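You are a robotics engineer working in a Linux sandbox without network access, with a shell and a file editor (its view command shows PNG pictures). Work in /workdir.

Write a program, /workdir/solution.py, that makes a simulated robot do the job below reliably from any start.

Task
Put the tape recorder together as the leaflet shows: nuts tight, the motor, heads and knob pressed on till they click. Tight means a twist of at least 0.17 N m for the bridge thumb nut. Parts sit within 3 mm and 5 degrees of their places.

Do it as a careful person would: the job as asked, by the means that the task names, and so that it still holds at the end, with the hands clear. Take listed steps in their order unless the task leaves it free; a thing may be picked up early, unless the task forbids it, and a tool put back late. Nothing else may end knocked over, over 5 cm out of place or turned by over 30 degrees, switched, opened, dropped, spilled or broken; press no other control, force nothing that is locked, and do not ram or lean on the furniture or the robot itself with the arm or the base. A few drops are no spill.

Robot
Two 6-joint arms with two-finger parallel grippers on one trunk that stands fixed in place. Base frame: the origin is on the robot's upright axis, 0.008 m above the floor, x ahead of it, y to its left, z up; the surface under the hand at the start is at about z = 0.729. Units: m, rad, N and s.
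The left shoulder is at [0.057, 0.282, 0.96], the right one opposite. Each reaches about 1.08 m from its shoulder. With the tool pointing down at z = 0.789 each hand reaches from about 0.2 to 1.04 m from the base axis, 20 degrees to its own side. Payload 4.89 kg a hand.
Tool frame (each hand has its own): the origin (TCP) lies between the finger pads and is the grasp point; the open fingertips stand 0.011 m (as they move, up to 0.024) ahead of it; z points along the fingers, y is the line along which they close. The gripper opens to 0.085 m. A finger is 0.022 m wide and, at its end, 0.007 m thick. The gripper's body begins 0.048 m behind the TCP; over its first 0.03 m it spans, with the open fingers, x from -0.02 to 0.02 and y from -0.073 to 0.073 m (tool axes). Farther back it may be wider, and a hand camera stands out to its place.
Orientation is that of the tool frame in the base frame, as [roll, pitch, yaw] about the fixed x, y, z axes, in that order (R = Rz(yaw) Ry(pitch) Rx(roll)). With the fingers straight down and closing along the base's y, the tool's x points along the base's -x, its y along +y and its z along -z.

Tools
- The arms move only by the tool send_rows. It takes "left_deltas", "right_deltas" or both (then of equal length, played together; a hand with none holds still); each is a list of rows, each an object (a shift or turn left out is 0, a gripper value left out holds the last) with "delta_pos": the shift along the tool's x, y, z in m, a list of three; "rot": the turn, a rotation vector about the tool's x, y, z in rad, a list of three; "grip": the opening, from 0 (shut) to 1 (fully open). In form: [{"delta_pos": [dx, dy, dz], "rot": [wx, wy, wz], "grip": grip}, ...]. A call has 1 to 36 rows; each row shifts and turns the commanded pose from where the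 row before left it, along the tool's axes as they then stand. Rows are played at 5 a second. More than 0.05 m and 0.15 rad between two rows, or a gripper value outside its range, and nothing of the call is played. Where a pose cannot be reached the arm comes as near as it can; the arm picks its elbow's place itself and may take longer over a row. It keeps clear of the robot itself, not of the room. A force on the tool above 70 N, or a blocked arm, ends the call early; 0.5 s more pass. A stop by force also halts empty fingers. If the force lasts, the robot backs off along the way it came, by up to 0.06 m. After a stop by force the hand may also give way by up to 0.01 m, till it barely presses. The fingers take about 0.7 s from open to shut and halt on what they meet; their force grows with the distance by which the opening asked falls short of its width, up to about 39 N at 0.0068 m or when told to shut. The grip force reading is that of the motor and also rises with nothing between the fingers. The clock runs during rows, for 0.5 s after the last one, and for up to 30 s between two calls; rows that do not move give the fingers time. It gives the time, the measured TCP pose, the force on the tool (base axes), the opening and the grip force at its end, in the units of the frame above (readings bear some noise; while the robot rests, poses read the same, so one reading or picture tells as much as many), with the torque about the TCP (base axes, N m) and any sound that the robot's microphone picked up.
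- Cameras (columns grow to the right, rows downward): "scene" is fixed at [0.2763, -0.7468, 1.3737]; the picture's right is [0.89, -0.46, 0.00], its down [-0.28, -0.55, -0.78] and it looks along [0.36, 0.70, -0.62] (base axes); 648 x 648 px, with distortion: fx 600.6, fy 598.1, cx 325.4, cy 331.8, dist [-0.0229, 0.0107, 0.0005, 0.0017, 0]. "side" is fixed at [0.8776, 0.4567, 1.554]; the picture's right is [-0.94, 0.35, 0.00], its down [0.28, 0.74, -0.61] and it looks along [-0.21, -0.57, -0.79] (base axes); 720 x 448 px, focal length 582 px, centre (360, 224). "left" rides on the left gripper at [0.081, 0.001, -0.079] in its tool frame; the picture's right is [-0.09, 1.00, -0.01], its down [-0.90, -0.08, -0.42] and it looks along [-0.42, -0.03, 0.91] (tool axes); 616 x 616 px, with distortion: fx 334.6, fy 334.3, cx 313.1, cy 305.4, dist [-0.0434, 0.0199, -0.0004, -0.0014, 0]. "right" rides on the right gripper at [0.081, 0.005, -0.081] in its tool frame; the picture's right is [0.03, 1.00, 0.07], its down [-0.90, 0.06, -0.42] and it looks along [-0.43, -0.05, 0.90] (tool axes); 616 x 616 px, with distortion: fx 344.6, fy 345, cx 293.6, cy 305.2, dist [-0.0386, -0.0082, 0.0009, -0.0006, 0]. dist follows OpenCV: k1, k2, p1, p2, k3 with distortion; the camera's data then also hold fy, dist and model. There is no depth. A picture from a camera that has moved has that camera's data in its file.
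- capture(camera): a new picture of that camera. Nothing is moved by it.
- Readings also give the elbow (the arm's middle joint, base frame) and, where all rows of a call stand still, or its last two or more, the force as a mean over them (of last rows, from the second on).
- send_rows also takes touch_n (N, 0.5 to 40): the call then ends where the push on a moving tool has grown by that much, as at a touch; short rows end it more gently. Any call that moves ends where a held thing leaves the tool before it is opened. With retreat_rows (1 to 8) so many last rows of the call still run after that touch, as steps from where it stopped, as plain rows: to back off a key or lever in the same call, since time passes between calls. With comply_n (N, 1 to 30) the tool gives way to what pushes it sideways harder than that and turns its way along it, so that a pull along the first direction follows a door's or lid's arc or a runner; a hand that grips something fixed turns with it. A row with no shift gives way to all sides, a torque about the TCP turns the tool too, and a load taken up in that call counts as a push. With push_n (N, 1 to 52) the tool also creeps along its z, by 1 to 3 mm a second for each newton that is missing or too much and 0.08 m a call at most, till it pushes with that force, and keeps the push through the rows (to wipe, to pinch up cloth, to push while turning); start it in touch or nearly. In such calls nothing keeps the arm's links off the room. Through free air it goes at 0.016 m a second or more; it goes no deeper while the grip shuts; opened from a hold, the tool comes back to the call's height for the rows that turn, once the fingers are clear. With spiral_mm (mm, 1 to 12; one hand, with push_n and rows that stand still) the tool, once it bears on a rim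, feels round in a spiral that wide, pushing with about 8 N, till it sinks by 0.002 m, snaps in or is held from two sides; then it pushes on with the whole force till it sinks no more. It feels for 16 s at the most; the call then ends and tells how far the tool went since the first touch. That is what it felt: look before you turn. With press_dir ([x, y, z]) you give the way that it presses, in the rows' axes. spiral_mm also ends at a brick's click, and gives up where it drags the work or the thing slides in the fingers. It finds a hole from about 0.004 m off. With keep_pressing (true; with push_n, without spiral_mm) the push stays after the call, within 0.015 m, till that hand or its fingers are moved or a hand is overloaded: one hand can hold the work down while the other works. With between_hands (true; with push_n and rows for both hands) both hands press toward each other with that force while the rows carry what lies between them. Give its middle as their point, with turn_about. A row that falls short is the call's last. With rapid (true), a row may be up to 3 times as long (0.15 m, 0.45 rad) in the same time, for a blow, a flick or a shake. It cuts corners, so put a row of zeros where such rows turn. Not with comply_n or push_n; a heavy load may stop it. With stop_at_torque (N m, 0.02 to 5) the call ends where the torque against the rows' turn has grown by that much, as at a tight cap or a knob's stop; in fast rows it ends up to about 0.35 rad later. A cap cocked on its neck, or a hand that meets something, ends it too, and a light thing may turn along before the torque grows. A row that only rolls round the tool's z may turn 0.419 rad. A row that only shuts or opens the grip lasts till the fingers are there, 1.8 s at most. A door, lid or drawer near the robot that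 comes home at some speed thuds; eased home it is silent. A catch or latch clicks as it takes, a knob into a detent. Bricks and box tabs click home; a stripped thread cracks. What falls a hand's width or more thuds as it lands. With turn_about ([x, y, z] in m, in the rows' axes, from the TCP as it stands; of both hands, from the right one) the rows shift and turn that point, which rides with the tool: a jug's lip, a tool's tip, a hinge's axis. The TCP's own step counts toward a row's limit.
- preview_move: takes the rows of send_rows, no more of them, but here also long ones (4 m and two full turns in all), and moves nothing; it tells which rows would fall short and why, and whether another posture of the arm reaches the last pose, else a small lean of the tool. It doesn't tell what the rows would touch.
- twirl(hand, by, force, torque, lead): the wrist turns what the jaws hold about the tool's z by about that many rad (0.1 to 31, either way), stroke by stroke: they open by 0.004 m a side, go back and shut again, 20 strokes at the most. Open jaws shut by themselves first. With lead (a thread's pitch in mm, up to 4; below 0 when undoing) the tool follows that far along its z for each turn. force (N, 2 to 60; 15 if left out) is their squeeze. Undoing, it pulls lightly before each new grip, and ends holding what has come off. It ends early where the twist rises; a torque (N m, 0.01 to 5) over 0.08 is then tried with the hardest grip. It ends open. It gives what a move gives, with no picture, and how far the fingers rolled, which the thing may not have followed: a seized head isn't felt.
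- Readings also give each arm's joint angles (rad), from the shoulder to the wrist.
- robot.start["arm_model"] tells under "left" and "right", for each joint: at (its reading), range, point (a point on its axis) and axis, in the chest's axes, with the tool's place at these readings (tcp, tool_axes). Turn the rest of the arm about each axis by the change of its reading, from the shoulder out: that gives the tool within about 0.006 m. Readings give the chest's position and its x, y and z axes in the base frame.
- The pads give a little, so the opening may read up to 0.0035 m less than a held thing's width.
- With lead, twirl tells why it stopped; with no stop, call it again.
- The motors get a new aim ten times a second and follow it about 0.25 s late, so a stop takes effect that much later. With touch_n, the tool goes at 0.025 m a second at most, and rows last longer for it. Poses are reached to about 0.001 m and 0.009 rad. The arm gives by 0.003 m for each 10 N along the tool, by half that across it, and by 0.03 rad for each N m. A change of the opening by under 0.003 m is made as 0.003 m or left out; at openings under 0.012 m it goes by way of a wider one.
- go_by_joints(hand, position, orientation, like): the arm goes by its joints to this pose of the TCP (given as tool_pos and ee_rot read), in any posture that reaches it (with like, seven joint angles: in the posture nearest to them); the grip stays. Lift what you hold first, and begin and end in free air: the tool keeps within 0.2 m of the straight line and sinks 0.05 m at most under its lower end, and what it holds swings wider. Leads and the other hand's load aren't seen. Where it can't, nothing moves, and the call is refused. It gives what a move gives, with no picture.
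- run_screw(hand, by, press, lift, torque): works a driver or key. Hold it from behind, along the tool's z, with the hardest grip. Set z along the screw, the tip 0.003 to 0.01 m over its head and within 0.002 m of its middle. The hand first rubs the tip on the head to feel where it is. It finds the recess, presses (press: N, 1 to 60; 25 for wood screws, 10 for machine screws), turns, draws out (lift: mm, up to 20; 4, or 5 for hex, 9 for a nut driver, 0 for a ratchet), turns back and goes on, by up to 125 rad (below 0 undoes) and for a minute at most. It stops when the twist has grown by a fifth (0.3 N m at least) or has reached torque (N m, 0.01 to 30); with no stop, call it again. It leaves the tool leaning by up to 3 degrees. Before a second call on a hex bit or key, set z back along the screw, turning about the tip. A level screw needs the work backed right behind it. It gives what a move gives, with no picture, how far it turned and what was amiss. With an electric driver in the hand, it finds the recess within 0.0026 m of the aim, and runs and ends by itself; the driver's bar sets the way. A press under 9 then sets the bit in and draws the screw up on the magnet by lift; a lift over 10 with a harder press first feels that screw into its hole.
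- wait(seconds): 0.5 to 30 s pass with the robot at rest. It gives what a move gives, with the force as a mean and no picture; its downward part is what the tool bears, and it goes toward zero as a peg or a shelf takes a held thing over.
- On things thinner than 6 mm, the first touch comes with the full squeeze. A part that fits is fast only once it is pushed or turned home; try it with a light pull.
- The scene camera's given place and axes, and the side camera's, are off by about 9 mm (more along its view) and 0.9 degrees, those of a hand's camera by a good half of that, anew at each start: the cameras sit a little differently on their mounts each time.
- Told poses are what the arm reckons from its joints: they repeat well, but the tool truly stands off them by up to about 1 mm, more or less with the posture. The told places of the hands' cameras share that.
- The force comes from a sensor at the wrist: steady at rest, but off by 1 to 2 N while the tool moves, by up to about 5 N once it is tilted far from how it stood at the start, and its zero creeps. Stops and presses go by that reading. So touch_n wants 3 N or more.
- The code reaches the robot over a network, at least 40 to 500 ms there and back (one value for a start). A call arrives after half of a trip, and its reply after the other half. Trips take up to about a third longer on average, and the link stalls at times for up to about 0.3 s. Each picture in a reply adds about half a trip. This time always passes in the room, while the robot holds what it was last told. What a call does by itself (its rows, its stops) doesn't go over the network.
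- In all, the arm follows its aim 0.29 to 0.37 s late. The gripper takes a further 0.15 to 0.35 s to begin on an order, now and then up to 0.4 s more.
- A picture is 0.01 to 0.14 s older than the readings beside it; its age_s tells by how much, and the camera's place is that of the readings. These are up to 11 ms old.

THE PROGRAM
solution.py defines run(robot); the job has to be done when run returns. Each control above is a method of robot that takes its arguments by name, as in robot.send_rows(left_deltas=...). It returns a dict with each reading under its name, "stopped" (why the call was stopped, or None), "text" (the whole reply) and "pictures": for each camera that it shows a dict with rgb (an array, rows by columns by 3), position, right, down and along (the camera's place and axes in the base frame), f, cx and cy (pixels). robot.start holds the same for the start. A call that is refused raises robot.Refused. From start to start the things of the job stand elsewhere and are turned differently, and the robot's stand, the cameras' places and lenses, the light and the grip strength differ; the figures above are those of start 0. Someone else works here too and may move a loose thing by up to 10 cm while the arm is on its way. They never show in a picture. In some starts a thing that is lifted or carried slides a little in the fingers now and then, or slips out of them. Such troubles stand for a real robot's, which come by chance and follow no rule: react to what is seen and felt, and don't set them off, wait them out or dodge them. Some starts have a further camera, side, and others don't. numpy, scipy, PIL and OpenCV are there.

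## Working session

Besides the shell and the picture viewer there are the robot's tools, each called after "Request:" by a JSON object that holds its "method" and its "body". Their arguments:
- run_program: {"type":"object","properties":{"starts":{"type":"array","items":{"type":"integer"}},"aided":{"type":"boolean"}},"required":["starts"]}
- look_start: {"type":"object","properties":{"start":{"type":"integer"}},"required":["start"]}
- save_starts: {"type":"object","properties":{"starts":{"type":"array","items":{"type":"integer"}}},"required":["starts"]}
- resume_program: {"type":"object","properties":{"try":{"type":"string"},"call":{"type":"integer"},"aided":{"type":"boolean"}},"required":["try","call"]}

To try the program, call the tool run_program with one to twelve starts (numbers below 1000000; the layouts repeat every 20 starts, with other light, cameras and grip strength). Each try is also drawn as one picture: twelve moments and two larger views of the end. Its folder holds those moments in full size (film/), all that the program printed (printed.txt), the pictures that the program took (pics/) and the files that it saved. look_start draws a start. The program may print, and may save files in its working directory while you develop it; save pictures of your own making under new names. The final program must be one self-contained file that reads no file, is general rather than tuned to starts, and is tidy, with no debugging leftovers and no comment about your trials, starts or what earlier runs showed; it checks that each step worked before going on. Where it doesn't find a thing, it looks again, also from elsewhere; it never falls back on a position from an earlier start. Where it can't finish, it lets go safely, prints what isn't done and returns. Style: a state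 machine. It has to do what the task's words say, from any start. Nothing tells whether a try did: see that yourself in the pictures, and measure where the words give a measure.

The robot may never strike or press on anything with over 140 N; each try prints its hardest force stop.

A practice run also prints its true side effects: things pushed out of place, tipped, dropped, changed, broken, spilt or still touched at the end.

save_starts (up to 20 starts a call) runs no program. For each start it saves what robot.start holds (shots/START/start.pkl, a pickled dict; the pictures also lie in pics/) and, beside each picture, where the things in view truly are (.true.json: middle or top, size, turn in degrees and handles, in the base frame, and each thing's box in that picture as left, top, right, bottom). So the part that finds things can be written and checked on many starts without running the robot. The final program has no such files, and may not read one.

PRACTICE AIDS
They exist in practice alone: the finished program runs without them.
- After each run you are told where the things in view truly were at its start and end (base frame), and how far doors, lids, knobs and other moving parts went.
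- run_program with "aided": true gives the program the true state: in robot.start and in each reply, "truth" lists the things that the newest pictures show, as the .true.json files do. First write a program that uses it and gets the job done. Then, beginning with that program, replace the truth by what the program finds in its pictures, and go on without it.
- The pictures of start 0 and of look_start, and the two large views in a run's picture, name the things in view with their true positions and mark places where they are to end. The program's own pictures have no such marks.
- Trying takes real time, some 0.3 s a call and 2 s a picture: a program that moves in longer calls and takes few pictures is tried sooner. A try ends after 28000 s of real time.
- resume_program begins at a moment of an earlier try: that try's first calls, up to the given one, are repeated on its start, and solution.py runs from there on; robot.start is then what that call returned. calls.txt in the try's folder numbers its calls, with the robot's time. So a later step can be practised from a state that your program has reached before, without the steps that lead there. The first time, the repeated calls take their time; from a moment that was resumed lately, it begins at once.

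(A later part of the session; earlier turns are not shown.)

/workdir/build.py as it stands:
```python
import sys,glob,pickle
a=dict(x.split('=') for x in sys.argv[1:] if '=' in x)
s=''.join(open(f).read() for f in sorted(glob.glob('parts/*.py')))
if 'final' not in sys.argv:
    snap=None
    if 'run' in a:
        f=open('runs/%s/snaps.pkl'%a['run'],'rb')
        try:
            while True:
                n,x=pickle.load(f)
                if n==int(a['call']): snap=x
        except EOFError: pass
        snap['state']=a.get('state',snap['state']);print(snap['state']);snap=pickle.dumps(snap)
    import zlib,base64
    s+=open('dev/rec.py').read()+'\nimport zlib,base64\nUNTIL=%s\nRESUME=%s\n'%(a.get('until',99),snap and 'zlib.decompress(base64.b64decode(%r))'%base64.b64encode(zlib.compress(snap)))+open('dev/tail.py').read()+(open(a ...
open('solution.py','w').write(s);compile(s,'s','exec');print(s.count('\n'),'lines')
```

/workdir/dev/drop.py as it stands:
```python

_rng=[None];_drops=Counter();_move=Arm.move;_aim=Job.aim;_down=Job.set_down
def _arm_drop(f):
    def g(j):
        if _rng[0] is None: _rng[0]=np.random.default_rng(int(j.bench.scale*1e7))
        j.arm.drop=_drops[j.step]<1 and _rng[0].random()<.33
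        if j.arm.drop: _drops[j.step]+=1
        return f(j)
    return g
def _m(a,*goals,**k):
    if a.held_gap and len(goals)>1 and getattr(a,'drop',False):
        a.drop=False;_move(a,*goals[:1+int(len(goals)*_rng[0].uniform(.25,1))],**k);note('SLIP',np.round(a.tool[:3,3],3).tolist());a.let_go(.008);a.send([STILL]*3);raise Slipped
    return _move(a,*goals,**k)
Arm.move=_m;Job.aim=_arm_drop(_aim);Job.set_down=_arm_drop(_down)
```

Request:
{"method": "run_program", "body": {"starts": [1013,2073,2001,2015,2045,2039,2031,2083,2050,2046], "aided": true}}

```text
start 1013: the program ran to its end; ended at 2224 s after 1051 calls; force stops 0; side effects: none; picture: runs/035_start1013/film.png
truly, at the start (base frame, m): tape recorder case middle [0.735, -0.07, 0.772], turned -173.0 degrees; capstan flywheel middle [0.72, 0.259, 0.757], turned -15.0 degrees; idler wheel middle [0.601, -0.187, 0.742], turned -177.0 degrees; reel platter middle [0.565, -0.257, 0.745], turned 14.0 degrees; reel platter middle [0.515, -0.321, 0.745], turned -158.0 degrees; head bridge middle [0.523, -0.037, 0.751], turned -107.0 degrees; pinch roller middle [0.782, 0.04, 0.743], turned 115.0 degrees; tape guide middle [0.666, -0.255, 0.743], turned -58.0 degrees; tape guide middle [0.756, -0.231, 0.743], turned 155.0 degrees; full tape reel middle [0.867, 0.188, 0.742], turned 101.0 degrees; empty tape reel middle [0.817, -0.188, 0.742], turned 30.0 degrees; tape motor middle [0.573, 0.262, 0.752], turned 85.0 degrees; bridge thumb nut middle [0.636, 0.127, 0.744], turned 74.0 degrees; bridge thumb nut middle [0.719, 0.147, 0.744], turned 2.0 degrees; erase head middle [0.834, 0.286, 0.743], turned 112.0 degrees; play head middle [0.547, 0.139, 0.743], turned 6.0 degrees
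truly, at the end (base frame, m): tape recorder case middle [0.735, -0.07, 0.772], turned -173.0 degrees; capstan flywheel middle [0.699, -0.048, 0.791], turned -44.0 degrees; idler wheel middle [0.739, -0.058, 0.777], turned 156.0 degrees; reel platter middle [0.789, -0.104, 0.779], turned 32.0 degrees; reel platter middle [0.691, -0.117, 0.779], turned -140.0 degrees; head bridge middle [0.73, -0.032, 0.797], turned -173.0 degrees; pinch roller middle [0.697, -0.036, 0.799], turned 123.0 degrees; tape guide middle [0.677, -0.052, 0.799], turned -48.0 degrees; tape guide middle [0.783, -0.038, 0.799], turned -160.0 degrees; full tape reel middle [0.789, -0.105, 0.794], turned 85.0 degrees; empty tape reel middle [0.691, -0.116, 0.794], turned 107.0 degrees; tape motor middle [0.762, -0.062, 0.765], turned 42.0 degrees; bridge thumb nut middle [0.659, -0.039, 0.8], turned -171.0 degrees; bridge thumb nut middle [0.8, -0.021, 0.8], turned 161.0 degrees; erase head middle [0.759, -0.036, 0.801], turned -172.0 degrees; play head middle [0.732, -0.04, 0.801], turned -173.0 degrees
left 0 t2224 motor:SET_DOWN>HUNT(slip) motor:AIM>HUNT(slip) bridge:CHECK>HUNT erase head:SET_DOWN>HUNT(slip)

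start 2073: the program ran to its end; ended at 1906 s after 902 calls; force stops 0; side effects: none; picture: runs/035_start2073/film.png
truly, at the start (base frame, m): tape recorder case middle [0.735, -0.07, 0.772], turned -173.0 degrees; capstan flywheel middle [0.72, 0.259, 0.757], turned -15.0 degrees; idler wheel middle [0.601, -0.187, 0.742], turned -177.0 degrees; reel platter middle [0.565, -0.257, 0.745], turned 14.0 degrees; reel platter middle [0.515, -0.321, 0.745], turned -158.0 degrees; head bridge middle [0.523, -0.037, 0.751], turned -107.0 degrees; pinch roller middle [0.782, 0.04, 0.743], turned 115.0 degrees; tape guide middle [0.666, -0.255, 0.743], turned -58.0 degrees; tape guide middle [0.756, -0.231, 0.743], turned 155.0 degrees; full tape reel middle [0.867, 0.188, 0.742], turned 101.0 degrees; empty tape reel middle [0.817, -0.188, 0.742], turned 30.0 degrees; tape motor middle [0.573, 0.262, 0.752], turned 85.0 degrees; bridge thumb nut middle [0.636, 0.128, 0.744], turned 74.0 degrees; bridge thumb nut middle [0.719, 0.147, 0.744], turned 2.0 degrees; erase head middle [0.834, 0.286, 0.743], turned 112.0 degrees; play head middle [0.547, 0.14, 0.743], turned 6.0 degrees
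truly, at the end (base frame, m): tape recorder case middle [0.734, -0.068, 0.772], turned -173.0 degrees; capstan flywheel middle [0.698, -0.047, 0.791], turned -48.0 degrees; idler wheel middle [0.738, -0.056, 0.777], turned 159.0 degrees; reel platter middle [0.788, -0.103, 0.779], turned 29.0 degrees; reel platter middle [0.69, -0.115, 0.779], turned -140.0 degrees; head bridge middle [0.73, -0.031, 0.797], turned -173.0 degrees; pinch roller middle [0.697, -0.034, 0.799], turned 92.0 degrees; tape guide middle [0.676, -0.05, 0.799], turned -50.0 degrees; tape guide middle [0.783, -0.037, 0.799], turned -149.0 degrees; full tape reel middle [0.788, -0.104, 0.794], turned 143.0 degrees; empty tape reel middle [0.69, -0.115, 0.794], turned 107.0 degrees; tape motor middle [0.761, -0.061, 0.765], turned 178.0 degrees; bridge thumb nut middle [0.659, -0.038, 0.8], turned -167.0 degrees; bridge thumb nut middle [0.799, -0.02, 0.8], turned 155.0 degrees; erase head middle [0.758, -0.035, 0.801], turned -173.0 degrees; play head middle [0.731, -0.039, 0.801], turned 7.0 degrees
left 0 t1906

start 2001: the program ran to its end; ended at 2125 s after 908 calls; force stops 0; side effects: none; picture: runs/035_start2001/film.png
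truly, at the start (base frame, m): tape recorder case middle [0.636, 0.173, 0.778], turned -77.0 degrees; capstan flywheel middle [0.724, 0.495, 0.763], turned 103.0 degrees; idler wheel middle [0.5, -0.103, 0.749], turned -115.0 degrees; reel platter middle [0.509, 0.018, 0.752], turned 124.0 degrees; reel platter middle [0.636, 0.387, 0.752], turned 92.0 degrees; head bridge middle [0.482, 0.148, 0.762], turned -76.0 degrees; pinch roller middle [0.453, 0.016, 0.749], turned -81.0 degrees; tape guide middle [0.786, 0.066, 0.75], turned 140.0 degrees; tape guide middle [0.579, 0.358, 0.75], turned 102.0 degrees; full tape reel middle [0.599, -0.117, 0.749], turned 10.0 degrees; empty tape reel middle [0.811, -0.031, 0.749], turned 127.0 degrees; tape motor middle [0.636, 0.447, 0.758], turned 46.0 degrees; bridge thumb nut middle [0.707, -0.003, 0.75], turned 81.0 degrees; bridge thumb nut middle [0.49, 0.328, 0.75], turned 95.0 degrees; erase head middle [0.398, 0.266, 0.749], turned 177.0 degrees; play head middle [0.754, 0.042, 0.749], turned -178.0 degrees
truly, at the end (base frame, m): tape recorder case middle [0.633, 0.173, 0.778], turned -77.0 degrees; capstan flywheel middle [0.615, 0.134, 0.796], turned 26.0 degrees; idler wheel middle [0.62, 0.176, 0.783], turned -52.0 degrees; reel platter middle [0.683, 0.134, 0.785], turned 137.0 degrees; reel platter middle [0.662, 0.229, 0.785], turned 75.0 degrees; head bridge middle [0.596, 0.164, 0.803], turned -77.0 degrees; pinch roller middle [0.602, 0.131, 0.804], turned -42.0 degrees; tape guide middle [0.62, 0.114, 0.805], turned 95.0 degrees; tape guide middle [0.598, 0.216, 0.805], turned 20.0 degrees; full tape reel middle [0.661, 0.228, 0.799], turned 32.0 degrees; empty tape reel middle [0.683, 0.135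, 0.799], turned 130.0 degrees; tape motor middle [0.623, 0.198, 0.771], turned -145.0 degrees; bridge thumb nut middle [0.61, 0.096, 0.805], turned -128.0 degrees; bridge thumb nut middle [0.579, 0.232, 0.805], turned 162.0 degrees; erase head middle [0.598, 0.192, 0.807], turned -78.0 degrees; play head middle [0.604, 0.166, 0.807], turned 103.0 degrees
left 0 t2124 motor:CHECK>PRESS

start 2015: the program ran to its end; ended at 1841 s after 918 calls; force stops 0; side effects: none; picture: runs/035_start2015/film.png
truly, at the start (base frame, m): tape recorder case middle [0.712, 0.052, 0.769], turned -87.0 degrees; capstan flywheel middle [0.709, 0.418, 0.754], turned 82.0 degrees; idler wheel middle [0.492, -0.057, 0.738], turned 96.0 degrees; reel platter middle [0.488, 0.116, 0.741], turned -90.0 degrees; reel platter middle [0.712, -0.124, 0.741], turned -59.0 degrees; head bridge middle [0.555, -0.077, 0.747], turned 95.0 degrees; pinch roller middle [0.437, 0.368, 0.739], turned 141.0 degrees; tape guide middle [0.561, -0.208, 0.739], turned -178.0 degrees; tape guide middle [0.84, -0.199, 0.739], turned 91.0 degrees; full tape reel middle [0.643, -0.216, 0.738], turned -46.0 degrees; empty tape reel middle [0.575, 0.337, 0.738], turned -158.0 degrees; tape motor middle [0.708, 0.3, 0.748], turned 52.0 degrees; bridge thumb nut middle [0.485, 0.21, 0.74], turned 66.0 degrees; bridge thumb nut middle [0.75, 0.233, 0.74], turned -114.0 degrees; erase head middle [0.648, -0.134, 0.739], turned 22.0 degrees; play head middle [0.864, -0.232, 0.739], turned 50.0 degrees
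truly, at the end (base frame, m): tape recorder case middle [0.712, 0.053, 0.769], turned -87.0 degrees; capstan flywheel middle [0.686, 0.016, 0.789], turned 14.0 degrees; idler wheel middle [0.699, 0.059, 0.774], turned 39.0 degrees; reel platter middle [0.757, 0.003, 0.776], turned -88.0 degrees; reel platter middle [0.752, 0.106, 0.776], turned -86.0 degrees; head bridge middle [0.672, 0.051, 0.796], turned -88.0 degrees; pinch roller middle [0.672, 0.016, 0.797], turned 139.0 degrees; tape guide middle [0.684, 0.105, 0.798], turned -125.0 degrees; tape guide middle [0.688, -0.006, 0.798], turned 165.0 degrees; full tape reel middle [0.752, 0.106, 0.792], turned -23.0 degrees; empty tape reel middle [0.757, 0.004, 0.792], turned 175.0 degrees; tape motor middle [0.706, 0.081, 0.762], turned 89.0 degrees; bridge thumb nut middle [0.673, -0.023, 0.798], turned -25.0 degrees; bridge thumb nut middle [0.667, 0.125, 0.798], turned 108.0 degrees; erase head middle [0.679, 0.08, 0.8], turned -87.0 degrees; play head middle [0.681, 0.051, 0.8], turned -87.0 degrees
left 0 t1841

start 2045: the program ran to its end; ended at 2131 s after 964 calls; force stops 0; side effects: none; picture: runs/035_start2045/film.png
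truly, at the start (base frame, m): tape recorder case middle [0.819, -0.041, 0.765], turned -97.0 degrees; capstan flywheel middle [0.888, 0.121, 0.751], turned 80.0 degrees; idler wheel middle [0.872, -0.361, 0.737], turned 53.0 degrees; reel platter middle [0.809, -0.206, 0.74], turned 89.0 degrees; reel platter middle [0.878, 0.215, 0.74], turned 53.0 degrees; head bridge middle [0.622, 0.02, 0.747], turned -89.0 degrees; pinch roller middle [0.677, -0.302, 0.738], turned 99.0 degrees; tape guide middle [0.649, -0.206, 0.738], turned 176.0 degrees; tape guide middle [0.785, -0.319, 0.738], turned -100.0 degrees; full tape reel middle [0.69, 0.21, 0.737], turned 5.0 degrees; empty tape reel middle [0.723, -0.384, 0.737], turned 11.0 degrees; tape motor middle [0.758, 0.133, 0.746], turned -96.0 degrees; bridge thumb nut middle [0.808, 0.17, 0.739], turned -86.0 degrees; bridge thumb nut middle [0.612, -0.267, 0.739], turned -29.0 degrees; erase head middle [0.589, -0.292, 0.738], turned 33.0 degrees; play head middle [0.637, 0.219, 0.738], turned 23.0 degrees
truly, at the end (base frame, m): tape recorder case middle [0.818, -0.04, 0.765], turned -98.0 degrees; capstan flywheel middle [0.79, -0.068, 0.783], turned 73.0 degrees; idler wheel middle [0.808, -0.033, 0.77], turned 117.0 degrees; reel platter middle [0.862, 0.001, 0.772], turned 92.0 degrees; reel platter middle [0.85, -0.091, 0.772], turned 25.0 degrees; head bridge middle [0.783, -0.036, 0.789], turned -98.0 degrees; pinch roller middle [0.777, -0.068, 0.791], turned 85.0 degrees; tape guide middle [0.801, 0.01, 0.791], turned -137.0 degrees; tape guide middle [0.787, -0.089, 0.791], turned -37.0 degrees; full tape reel middle [0.862, 0.001, 0.786], turned -6.0 degrees; empty tape reel middle [0.851, -0.092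, 0.786], turned 33.0 degrees; tape motor middle [0.817, -0.014, 0.758], turned -107.0 degrees; bridge thumb nut middle [0.79, 0.031, 0.792], turned -24.0 degrees; bridge thumb nut middle [0.772, -0.102, 0.792], turned 54.0 degrees; erase head middle [0.794, -0.012, 0.793], turned 82.0 degrees; play head middle [0.79, -0.037, 0.793], turned 82.0 degrees
left 0 t2131 motor:CHECK>PRESS bridge:GRASP>INSPECT bridge:INSPECT>HUNT knob:CHECK>PRESS

start 2039: the program ran to its end; ended at 1672 s after 872 calls; force stops 0; side effects: none; picture: runs/035_start2039/film.png
truly, at the start (base frame, m): tape recorder case middle [0.638, 0.137, 0.775], turned -85.0 degrees; capstan flywheel middle [0.76, 0.406, 0.759], turned 138.0 degrees; idler wheel middle [0.472, 0.401, 0.744], turned -135.0 degrees; reel platter middle [0.669, -0.112, 0.747], turned 101.0 degrees; reel platter middle [0.786, -0.009, 0.747], turned 65.0 degrees; head bridge middle [0.45, 0.138, 0.756], turned -51.0 degrees; pinch roller middle [0.681, -0.027, 0.744], turned -39.0 degrees; tape guide middle [0.475, -0.062, 0.745], turned 21.0 degrees; tape guide middle [0.406, 0.27, 0.745], turned -22.0 degrees; full tape reel middle [0.443, 0.346, 0.744], turned -45.0 degrees; empty tape reel middle [0.844, -0.155, 0.744], turned -177.0 degrees; tape motor middle [0.596, 0.323, 0.754], turned -136.0 degrees; bridge thumb nut middle [0.774, 0.16, 0.746], turned 71.0 degrees; bridge thumb nut middle [0.531, -0.095, 0.746], turned 63.0 degrees; erase head middle [0.5, 0.007, 0.744], turned -95.0 degrees; play head middle [0.612, -0.093, 0.744], turned 20.0 degrees
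truly, at the end (base frame, m): tape recorder case middle [0.637, 0.137, 0.775], turned -85.0 degrees; capstan flywheel middle [0.613, 0.1, 0.794], turned 70.0 degrees; idler wheel middle [0.624, 0.142, 0.78], turned 113.0 degrees; reel platter middle [0.684, 0.089, 0.782], turned 105.0 degrees; reel platter middle [0.676, 0.191, 0.782], turned 79.0 degrees; head bridge middle [0.597, 0.134, 0.801], turned -86.0 degrees; pinch roller middle [0.599, 0.099, 0.803], turned 3.0 degrees; tape guide middle [0.615, 0.077, 0.804], turned 10.0 degrees; tape guide middle [0.607, 0.188, 0.804], turned -110.0 degrees; full tape reel middle [0.676, 0.192, 0.797], turned -60.0 degrees; empty tape reel middle [0.684, 0.089, 0.797], turned -123.0 degrees; tape motor middle [0.63, 0.165, 0.767], turned 123.0 degrees; bridge thumb nut middle [0.589, 0.207, 0.804], turned 159.0 degrees; bridge thumb nut middle [0.601, 0.06, 0.804], turned -179.0 degrees; erase head middle [0.603, 0.163, 0.805], turned -86.0 degrees; play head middle [0.606, 0.134, 0.805], turned 94.0 degrees
left 0 t1672

start 2031: the program ran to its end; ended at 1826 s after 926 calls; force stops 0; side effects: none; picture: runs/035_start2031/film.png
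truly, at the start (base frame, m): tape recorder case middle [0.668, -0.081, 0.776], turned -115.0 degrees; capstan flywheel middle [0.964, 0.132, 0.761], turned 30.0 degrees; idler wheel middle [0.641, 0.166, 0.746], turned 11.0 degrees; reel platter middle [0.558, 0.251, 0.749], turned 149.0 degrees; reel platter middle [0.469, 0.129, 0.749], turned -48.0 degrees; head bridge middle [0.534, 0.015, 0.757], turned 62.0 degrees; pinch roller middle [0.429, -0.276, 0.746], turned 26.0 degrees; tape guide middle [0.425, -0.072, 0.747], turned 105.0 degrees; tape guide middle [0.424, -0.202, 0.747], turned 12.0 degrees; full tape reel middle [0.699, -0.312, 0.746], turned -147.0 degrees; empty tape reel middle [0.652, -0.411, 0.746], turned 108.0 degrees; tape motor middle [0.778, 0.169, 0.755], turned -6.0 degrees; bridge thumb nut middle [0.594, 0.15, 0.747], turned 141.0 degrees; bridge thumb nut middle [0.513, -0.348, 0.747], turned 173.0 degrees; erase head middle [0.578, -0.204, 0.746], turned -98.0 degrees; play head middle [0.784, -0.119, 0.746], turned -118.0 degrees
truly, at the end (base frame, m): tape recorder case middle [0.668, -0.081, 0.776], turned -115.0 degrees; capstan flywheel middle [0.629, -0.101, 0.795], turned -95.0 degrees; idler wheel middle [0.659, -0.07, 0.781], turned 65.0 degrees; reel platter middle [0.684, -0.145, 0.783], turned 114.0 degrees; reel platter middle [0.727, -0.054, 0.783], turned -53.0 degrees; head bridge middle [0.632, -0.065, 0.802], turned -116.0 degrees; pinch roller middle [0.616, -0.096, 0.803], turned -12.0 degrees; tape guide middle [0.667, -0.024, 0.804], turned 126.0 degrees; tape guide middle [0.62, -0.122, 0.804], turned 59.0 degrees; full tape reel middle [0.727, -0.054, 0.798], turned -132.0 degrees; empty tape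 reel middle [0.684, -0.145, 0.798], turned 133.0 degrees; tape motor middle [0.675, -0.054, 0.768], turned 83.0 degrees; bridge thumb nut middle [0.662, 0.001, 0.804], turned 5.0 degrees; bridge thumb nut middle [0.6, -0.129, 0.804], turned 98.0 degrees; erase head middle [0.652, -0.043, 0.806], turned 65.0 degrees; play head middle [0.64, -0.068, 0.805], turned -115.0 degrees
left 0 t1826 motor:CHECK>PRESS

start 2083: the program ran to its end; ended at 1624 s after 869 calls; force stops 0; side effects: none; picture: runs/035_start2083/film.png
truly, at the start (base frame, m): tape recorder case middle [0.718, 0.128, 0.776], turned -87.0 degrees; capstan flywheel middle [0.655, 0.342, 0.76], turned -158.0 degrees; idler wheel middle [0.762, -0.101, 0.744], turned 15.0 degrees; reel platter middle [0.564, 0.288, 0.747], turned -139.0 degrees; reel platter middle [0.556, 0.217, 0.747], turned 90.0 degrees; head bridge middle [0.513, -0.097, 0.749], turned -71.0 degrees; pinch roller middle [0.608, 0.053, 0.745], turned 16.0 degrees; tape guide middle [0.863, -0.216, 0.745], turned -179.0 degrees; tape guide middle [0.687, -0.094, 0.745], turned 76.0 degrees; full tape reel middle [0.795, 0.379, 0.744], turned -78.0 degrees; empty tape reel middle [0.701, -0.186, 0.744], turned -49.0 degrees; tape motor middle [0.555, 0.35, 0.754], turned -108.0 degrees; bridge thumb nut middle [0.474, 0.101, 0.746], turned 43.0 degrees; bridge thumb nut middle [0.826, -0.053, 0.746], turned -5.0 degrees; erase head middle [0.592, -0.005, 0.745], turned -131.0 degrees; play head middle [0.504, 0.221, 0.745], turned -30.0 degrees
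truly, at the end (base frame, m): tape recorder case middle [0.717, 0.128, 0.776], turned -87.0 degrees; capstan flywheel middle [0.691, 0.091, 0.795], turned -144.0 degrees; idler wheel middle [0.704, 0.133, 0.781], turned 68.0 degrees; reel platter middle [0.763, 0.078, 0.783], turned -157.0 degrees; reel platter middle [0.758, 0.181, 0.783], turned 93.0 degrees; head bridge middle [0.676, 0.125, 0.803], turned -87.0 degrees; pinch roller middle [0.676, 0.09, 0.804], turned 1.0 degrees; tape guide middle [0.692, 0.068, 0.805], turned -130.0 degrees; tape guide middle [0.687, 0.18, 0.805], turned 149.0 degrees; full tape reel middle [0.758, 0.182, 0.799], turned -86.0 degrees; empty tape reel middle [0.762, 0.078, 0.799], turned -36.0 degrees; tape motor middle [0.711, 0.157, 0.768], turned 72.0 degrees; bridge thumb nut middle [0.671, 0.201, 0.805], turned 30.0 degrees; bridge thumb nut middle [0.678, 0.051, 0.805], turned 0.0 degrees; erase head middle [0.683, 0.155, 0.806], turned 93.0 degrees; play head middle [0.684, 0.125, 0.806], turned 93.0 degrees
left 0 t1624

start 2050: the program ran to its end; ended at 1872 s after 956 calls; force stops 0; side effects: none; picture: runs/035_start2050/film.png
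truly, at the start (base frame, m): tape recorder case middle [0.732, -0.189, 0.763], turned -101.0 degrees; capstan flywheel middle [0.69, 0.051, 0.748], turned 80.0 degrees; idler wheel middle [0.655, -0.348, 0.733], turned 113.0 degrees; reel platter middle [0.499, -0.3, 0.736], turned 61.0 degrees; reel platter middle [0.586, -0.328, 0.736], turned 164.0 degrees; head bridge middle [0.553, -0.161, 0.746], turned -98.0 degrees; pinch roller middle [0.509, -0.428, 0.734], turned -171.0 degrees; tape guide middle [0.621, 0.185, 0.734], turned -176.0 degrees; tape guide middle [0.499, -0.086, 0.734], turned -37.0 degrees; full tape reel middle [0.576, 0.143, 0.733], turned 20.0 degrees; empty tape reel middle [0.694, -0.442, 0.733], turned -46.0 degrees; tape motor middle [0.799, -0.015, 0.743], turned -127.0 degrees; bridge thumb nut middle [0.547, -0.002, 0.735], turned -171.0 degrees; bridge thumb nut middle [0.62, -0.124, 0.735], turned -87.0 degrees; erase head middle [0.498, -0.38, 0.734], turned -83.0 degrees; play head middle [0.593, -0.472, 0.734], turned 162.0 degrees
truly, at the end (base frame, m): tape recorder case middle [0.73, -0.19, 0.763], turned -101.0 degrees; capstan flywheel middle [0.698, -0.218, 0.782], turned 58.0 degrees; idler wheel middle [0.719, -0.181, 0.768], turned 132.0 degrees; reel platter middle [0.761, -0.246, 0.77], turned 59.0 degrees; reel platter middle [0.78, -0.148, 0.77], turned 174.0 degrees; head bridge middle [0.692, -0.182, 0.789], turned -101.0 degrees; pinch roller middle [0.685, -0.215, 0.791], turned -175.0 degrees; tape guide middle [0.695, -0.239, 0.791], turned -153.0 degrees; tape guide middle [0.714, -0.133, 0.791], turned -48.0 degrees; full tape reel middle [0.78, -0.149, 0.785], turned -1.0 degrees; empty tape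 reel middle [0.761, -0.247, 0.785], turned -36.0 degrees; tape motor middle [0.731, -0.161, 0.756], turned 98.0 degrees; bridge thumb nut middle [0.677, -0.252, 0.792], turned 120.0 degrees; bridge thumb nut middle [0.704, -0.112, 0.792], turned 172.0 degrees; erase head middle [0.705, -0.156, 0.793], turned -100.0 degrees; play head middle [0.7, -0.183, 0.793], turned 79.0 degrees
left 0 t1872 play head:SET_DOWN>HUNT(slip) erase head:GRASP>RECOVER

start 2046: the program ran to its end; ended at 1863 s after 900 calls; force stops 0; side effects: none; picture: runs/035_start2046/film.png
truly, at the start (base frame, m): tape recorder case middle [0.759, 0.235, 0.772], turned -71.0 degrees; capstan flywheel middle [0.809, 0.527, 0.757], turned 106.0 degrees; idler wheel middle [0.68, 0.008, 0.743], turned -90.0 degrees; reel platter middle [0.609, -0.073, 0.746], turned 143.0 degrees; reel platter middle [0.675, 0.067, 0.746], turned -32.0 degrees; head bridge middle [0.57, 0.185, 0.756], turned -79.0 degrees; pinch roller middle [0.65, 0.381, 0.743], turned 11.0 degrees; tape guide middle [0.612, 0.402, 0.744], turned 64.0 degrees; tape guide middle [0.756, 0.502, 0.744], turned 126.0 degrees; full tape reel middle [0.76, 0.052, 0.743], turned 149.0 degrees; empty tape reel middle [0.901, 0.015, 0.743], turned 81.0 degrees; tape motor middle [0.523, 0.307, 0.752], turned -125.0 degrees; bridge thumb nut middle [0.66, -0.068, 0.744], turned 110.0 degrees; bridge thumb nut middle [0.561, -0.121, 0.744], turned -22.0 degrees; erase head middle [0.575, 0.502, 0.743], turned 52.0 degrees; play head middle [0.677, 0.503, 0.743], turned 141.0 degrees
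truly, at the end (base frame, m): tape recorder case middle [0.758, 0.234, 0.772], turned -71.0 degrees; capstan flywheel middle [0.745, 0.194, 0.791], turned 34.0 degrees; idler wheel middle [0.745, 0.236, 0.777], turned -139.0 degrees; reel platter middle [0.813, 0.202, 0.779], turned 162.0 degrees; reel platter middle [0.781, 0.294, 0.779], turned -23.0 degrees; head bridge middle [0.722, 0.221, 0.798], turned -71.0 degrees; pinch roller middle [0.732, 0.189, 0.799], turned 17.0 degrees; tape guide middle [0.718, 0.273, 0.799], turned -8.0 degrees; tape guide middle [0.752, 0.173, 0.799], turned 40.0 degrees; full tape reel middle [0.781, 0.294, 0.794], turned -170.0 degrees; empty tape reel middle [0.813, 0.202, 0.794], turned 85.0 degrees; tape motor middle [0.745, 0.259, 0.765], turned 129.0 degrees; bridge thumb nut middle [0.697, 0.288, 0.8], turned 18.0 degrees; bridge thumb nut middle [0.744, 0.155, 0.8], turned -42.0 degrees; erase head middle [0.721, 0.25, 0.801], turned -71.0 degrees; play head middle [0.73, 0.224, 0.801], turned -71.0 degrees
left 0 t1863 play head:GRASP>INSPECT play head:INSPECT>HUNT
```

```bash
cd /workdir; python dev/mg.py 035 | cut -c1-200 | tail -20; for r in 2001 2045 2031; do echo == $r; grep -E "(motor|knob) (INSERT|CHECK|PRESS)" runs/035_start$r/trace.txt | cut -c1-330; done
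```

```text
motor        n10 seen short/tilt max [0.2 0.8] min score 0.49 | true xy 1.3 z -1.1..0.3 tilt 0
flywheel     n10 seen short/tilt max [1.  0.4] min score 0.39 | true xy 1.5 z 0.2..1.7 tilt 0
idler        n10 seen short/tilt max [1. 1.] min score 0.38 | true xy 1.2 z 0.8..1.4 tilt 0
platter      n20 seen short/tilt max [1.  1.2] min score 0.43 | true xy 1.6 z 0.7..1.6 tilt 0
bridge       n10 seen short/tilt max [1.1 0.5] min score 0.32 | true xy 1.7 z -1.3..0.2 tilt 0
thumb nut    n20 seen short/tilt max [0.5 2.6] min score 0.34 | true xy 1.9 z -0.4..1.2 tilt 0
play head    n10 seen short/tilt max [1.  2.6] min score 0.35 | true xy 2.2 z -0.4..1.2 tilt 1
erase head   n10 seen short/tilt max [1.1 1.9] min score 0.36 | true xy 1.6 z -0.4..1.2 tilt 1
tape guide   n20 seen short/tilt max [0.8 3.5] min score 0.2 | true xy 2.0 z -0.3..0.8 tilt 0
pinch roller n10 seen short/tilt max [1.1 1.3] min score 0.39 | true xy 2.3 z -0.2..1.3 tilt 0
empty reel   n10 seen short/tilt max [1.6 0.8] min score 0.25 | true xy 1.9 z 0.5..1.7 tilt 0
full reel    n10 seen short/tilt max [1.3 1.1] min score 0.34 | true xy 2.0 z 0.5..1.7 tilt 0
knob         n10 seen short/tilt max [1.4 1.3] min score 0.37 | true xy nan z nan..nan tilt nan
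== 2001
117 t270 motor INSERT>CHECK: settle1 (-0.1 0.3 -0.3); sink 3.2T; push14 dz-0.3 F[ 0. -1. 13.]; push22 dz-0.8 F[-1. -1. 19.]; push30 dz-0.4 F[ 0. -2. 31.] TRUE (0.1 0.5 0.7) t0 y0
124 t284 motor CHECK>PRESS: case (-0.6 0.1 0.1) 0.0 s0.62 ; fit moto (-0.3 0.1 1.3) <-1.0 -0.4 0.0>; s0.51 TRUE (0.1 0.9 -0.3) t0 y0
132 t306 motor PRESS>CHECK: sink 3.8T; push14 dz-0.2 F[ 0. -0. 13.]; push25 dz-0.1 F[-1. -1. 26.]; HEARD snap; push35 dz-1.0 F[-0. -2. 33.] CLICK TRUE (1.1 -0.1 -1.3) t0 y0
140 t319 motor CHECK>CHOOSE: case (-0.1 0.3 -0.1) 0.0 s0.64 ; fit moto (0.2 -0.1 0.1) <-0.7 0.1 -0.0>; s0.59
890 t2102 knob INSERT>CHECK: settle2 (0.3 -0.4 -0.1); sink 3.9; push14 dz-0.1 F[-0. -0. 14.]; push22 dz-0.1 F[-0. -0. 22.]; HEARD snap; push30 dz-3.4 F[-0.  2. 27.] CLICK
898 t2116 knob CHECK>CHOOSE: case (-0.4 -0.7 -0.1) -0.3 s0.65 ; fit knob (-0.1 0.0 1.0) <-0.1 -0.7 0.0>; s0.49
== 2045
117 t251 motor INSERT>CHECK: settle1 (-0.1 0.0 0.0); sink 2.8; push14 dz-0.1 F[-1.  0. 14.]; push22 dz-0.2 F[-0.  0. 22.]; push30 dz-0.4 F[-2. -1. 29.] TRUE (0.6 0.6 0.4) t0 y0
124 t264 motor CHECK>PRESS: case (0.2 0.1 -0.2) 0.0 s0.68 ; fit moto (-0.1 -0.0 1.3) <0.3 0.4 0.0>; s0.47 TRUE (0.2 0.7 -0.5) t0 y0
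132 t286 motor PRESS>CHECK: sink 3.9T; push14 dz-0.2 F[-1. -1. 14.]; push25 dz-0.1 F[ 0. -1. 26.]; HEARD snap; push35 dz-1.0 F[-0. -2. 34.] CLICK TRUE (0.2 0.7 -2.5) t0 y0
140 t298 motor CHECK>CHOOSE: case (0.1 0.1 0.0) -0.0 s0.67 ; fit moto (-0.0 0.0 -0.0) <0.2 0.7 0.0>; s0.54
931 t2076 knob INSERT>CHECK: settle1 (0.0 -0.2 -0.1); sink 4.8T; push14 dz-0.1 F[-3.  2. 14.]; push22 dz-0.2 F[-3.  1. 23.]; push30 dz-3.3 F[-0.  2. 26.]
938 t2088 knob CHECK>PRESS: case (0.2 -0.1 0.2) -0.0 s0.58 ; fit knob (-0.0 -0.1 0.6) <-1.2 -1.3 -0.0>; s0.44
946 t2111 knob PRESS>CHECK: sink 4.4T; push14 dz-0.3 F[-1.  2. 15.]; push25 dz-0.6 F[-1.  2. 25.]; HEARD snap; push35 dz-0.6 F[-0.  1. 34.] CLICK
954 t2123 knob CHECK>CHOOSE: case (0.0 0.1 -0.0) 0.1 s0.61 ; fit knob (-0.1 0.1 0.9) <-0.8 -0.9 -0.0>; s0.50
== 2031
116 t229 motor INSERT>CHECK: settle3 (-0.4 0.6 0.8); sink 3.0; push14 dz-0.2 F[ 0. -0. 14.]; push22 dz-0.3 F[-1.  1. 21.]; push30 dz-0.5 F[-1.  1. 29.] TRUE (0.0 -0.2 0.2) t0 y0
125 t241 motor CHECK>PRESS: case (0.0 0.0 0.1) 0.0 s0.59 ; fit moto (-0.2 0.3 1.3) <0.2 0.2 -0.0>; s0.45 TRUE (0.2 -0.3 -0.8) t0 y0
133 t261 motor PRESS>CHECK: sink 3.9T; push14 dz-0.2 F[-0. -0. 15.]; push25 dz-0.1 F[ 0.  0. 26.]; HEARD snap; push35 dz-0.8 F[ 0.  0. 34.] CLICK TRUE (0.2 -0.3 -1.8) t0 y0
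141 t271 motor CHECK>CHOOSE: case (0.1 0.1 -0.2) -0.0 s0.61 ; fit moto (0.1 -0.0 0.1) <-0.1 0.2 -0.0>; s0.56
910 t1806 knob INSERT>CHECK: settle1 (0.4 0.1 0.0); sink 4.2T; push14 dz-0.3 F[-1. -1. 14.]; HEARD snap; push22 dz-0.9 F[-3. -2. 21.] CLICK
916 t1819 knob CHECK>CHOOSE: case (0.2 -0.1 -0.1) -0.1 s0.60 ; fit knob (-0.1 0.1 0.9) <-0.3 -0.3 0.0>; s0.52
```

```bash
cd /workdir && grep -B1 -A2 -E "SLIP|CHECK>HUNT" runs/035_start1013/trace.txt | grep -v CHOOSE\> | cut -c1-260; echo; grep -B1 -A1 -E "SLIP|RECOVER:" runs/035_start2050/trace.txt | cut -c1-260
```

```text
78 t159 motor GRASP>SET_DOWN: fit moto (-0.0 0.0 -0.0) <-0.2 -0.1 0.2>; s0.27 TRUE (-0.1 0.8 8.0) t82 y0
86 t162 motor SET_DOWN>HUNT: SLIP [0.582, 0.233, 0.826] TRUE (8.8 -64.2 -49.7) t82 y0
88 t183 motor HUNT>CHOOSE: case (-0.7 1.2 -0.2) -0.0 s0.66 ; seek 6s 0.38(584.7 193.1 14.6) t82 0.10(590.9 178.8 18.7) t179 0.09(589.7 211.0 27.1) t173 0.35(755.9 -230.4 6.3) t1
--
129 t260 motor GRASP>AIM: fit moto (0.6 -0.1 0.0) <-0.0 0.0 0.0>; s0.40 TRUE (0.3 -0.7 7.4) t1 y0
137 t265 motor AIM>HUNT: SLIP [0.667, 0.082, 0.829] TRUE (5.2 44.2 -46.7) t82 y0
139 t284 motor HUNT>CHOOSE: case (0.3 -0.7 -0.1) -0.1 s0.62 ; seek 26s 0.35(672.0 126.8 14.6) t82 0.22(670.1 124.0 9.4) t155 0.11(655.9 120.8 18.9) t179 0.10(664.4 110.8 18.2) t179
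--
369 t718 bridge GRASP>AIM: fit brid (-0.3 -0.3 -0.0) <0.1 -0.0 0.1>; s0.37 TRUE (0.0 0.6 6.9) t4 y0
377 t728 bridge AIM>CHECK: case (0.8 0.1 -0.1) 0.0 s0.65 ; SLIP [0.73, -0.033, 0.844] TRUE (7.4 7.2 -42.7) t12 y17
383 t739 bridge CHECK>HUNT: case (0.1 -0.2 0.1) -0.1 s0.63 ; fit brid (0.0 -0.5 0.0) <1.0 0.2 -0.0>; s0.06 TRUE (7.4 7.2 -42.7) t12 y17
391 t763 bridge HUNT>CHOOSE: case (0.0 0.2 0.3) -0.2 s0.51 ; seek 237s 0.36(737.2 -26.4 53.0) t12 0.15(836.3 -136.6 69.5) t3 0.22(670.1 124.0 9.4) t155 0.11(655.9 120.8 18.9) t179
--
732 t1621 erase head GRASP>SET_DOWN: fit eras (0.4 -0.3 0.0) <-0.0 -0.0 0.1>; s0.54 TRUE (1.3 -0.3 7.8) t90 y0
740 t1625 erase head SET_DOWN>HUNT: SLIP [0.754, 0.188, 0.788] TRUE (12.1 16.8 -24.8) t90 y-53
742 t1646 erase head HUNT>CHOOSE: case (-0.3 0.5 0.9) 0.0 s0.55 ; seek 3s 0.49(765.9 204.5 7.5) t90 0.15(836.3 -136.6 69.5) t3 0.22(670.1 124.0 9.4) t155 0.11(655.9 120.8 18.9) t179

520 t1080 play head GRASP>SET_DOWN: fit play (0.4 0.1 0.5) <0.2 0.0 -0.1>; s0.66 TRUE (-0.6 0.3 8.3) t90 y0
528 t1089 play head SET_DOWN>HUNT: SLIP [0.583, -0.026, 0.791] TRUE (-22.1 -33.7 -38.4) t90 y2
530 t1108 play head HUNT>CHOOSE: case (0.7 -0.0 0.5) -0.1 s0.52 ; seek 3s 0.59(577.0 -49.6 5.7) t90 0.21(582.5 -52.3 9.0) t0 0.18(572.9 -52.2 5.9) t90 0.49(732.9 -161.0 29.3) t1
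--
611 t1262 erase head INSPECT>GRASP: loc s0.67 (0.1 0.1 0.0) tilt 90 turn 1; plan 5.8 right mat g0.2 lean 57>33 1s TRUE (-0.1 -0.3 0.4) t90 y0
623 t1273 erase head GRASP>RECOVER: REACH right hand o row 10 (row 10: the arm would meet the robot's body; short by 0.003 m and 0.14 rad); REACH right hand o row 1 (row 1: the arm would meet the robot's body; short by 0.004 m and 0.017 rad) TRUE (-0.1 -0.3 0.
626 t1274 erase head RECOVER>INSPECT:  TRUE (-0.1 -0.3 0.4) t90 y0
```

```bash
cd /workdir && cp -r parts /tmp/parts_035 && python build.py hook=dev/drop.py
```

```text
2190 lines
```

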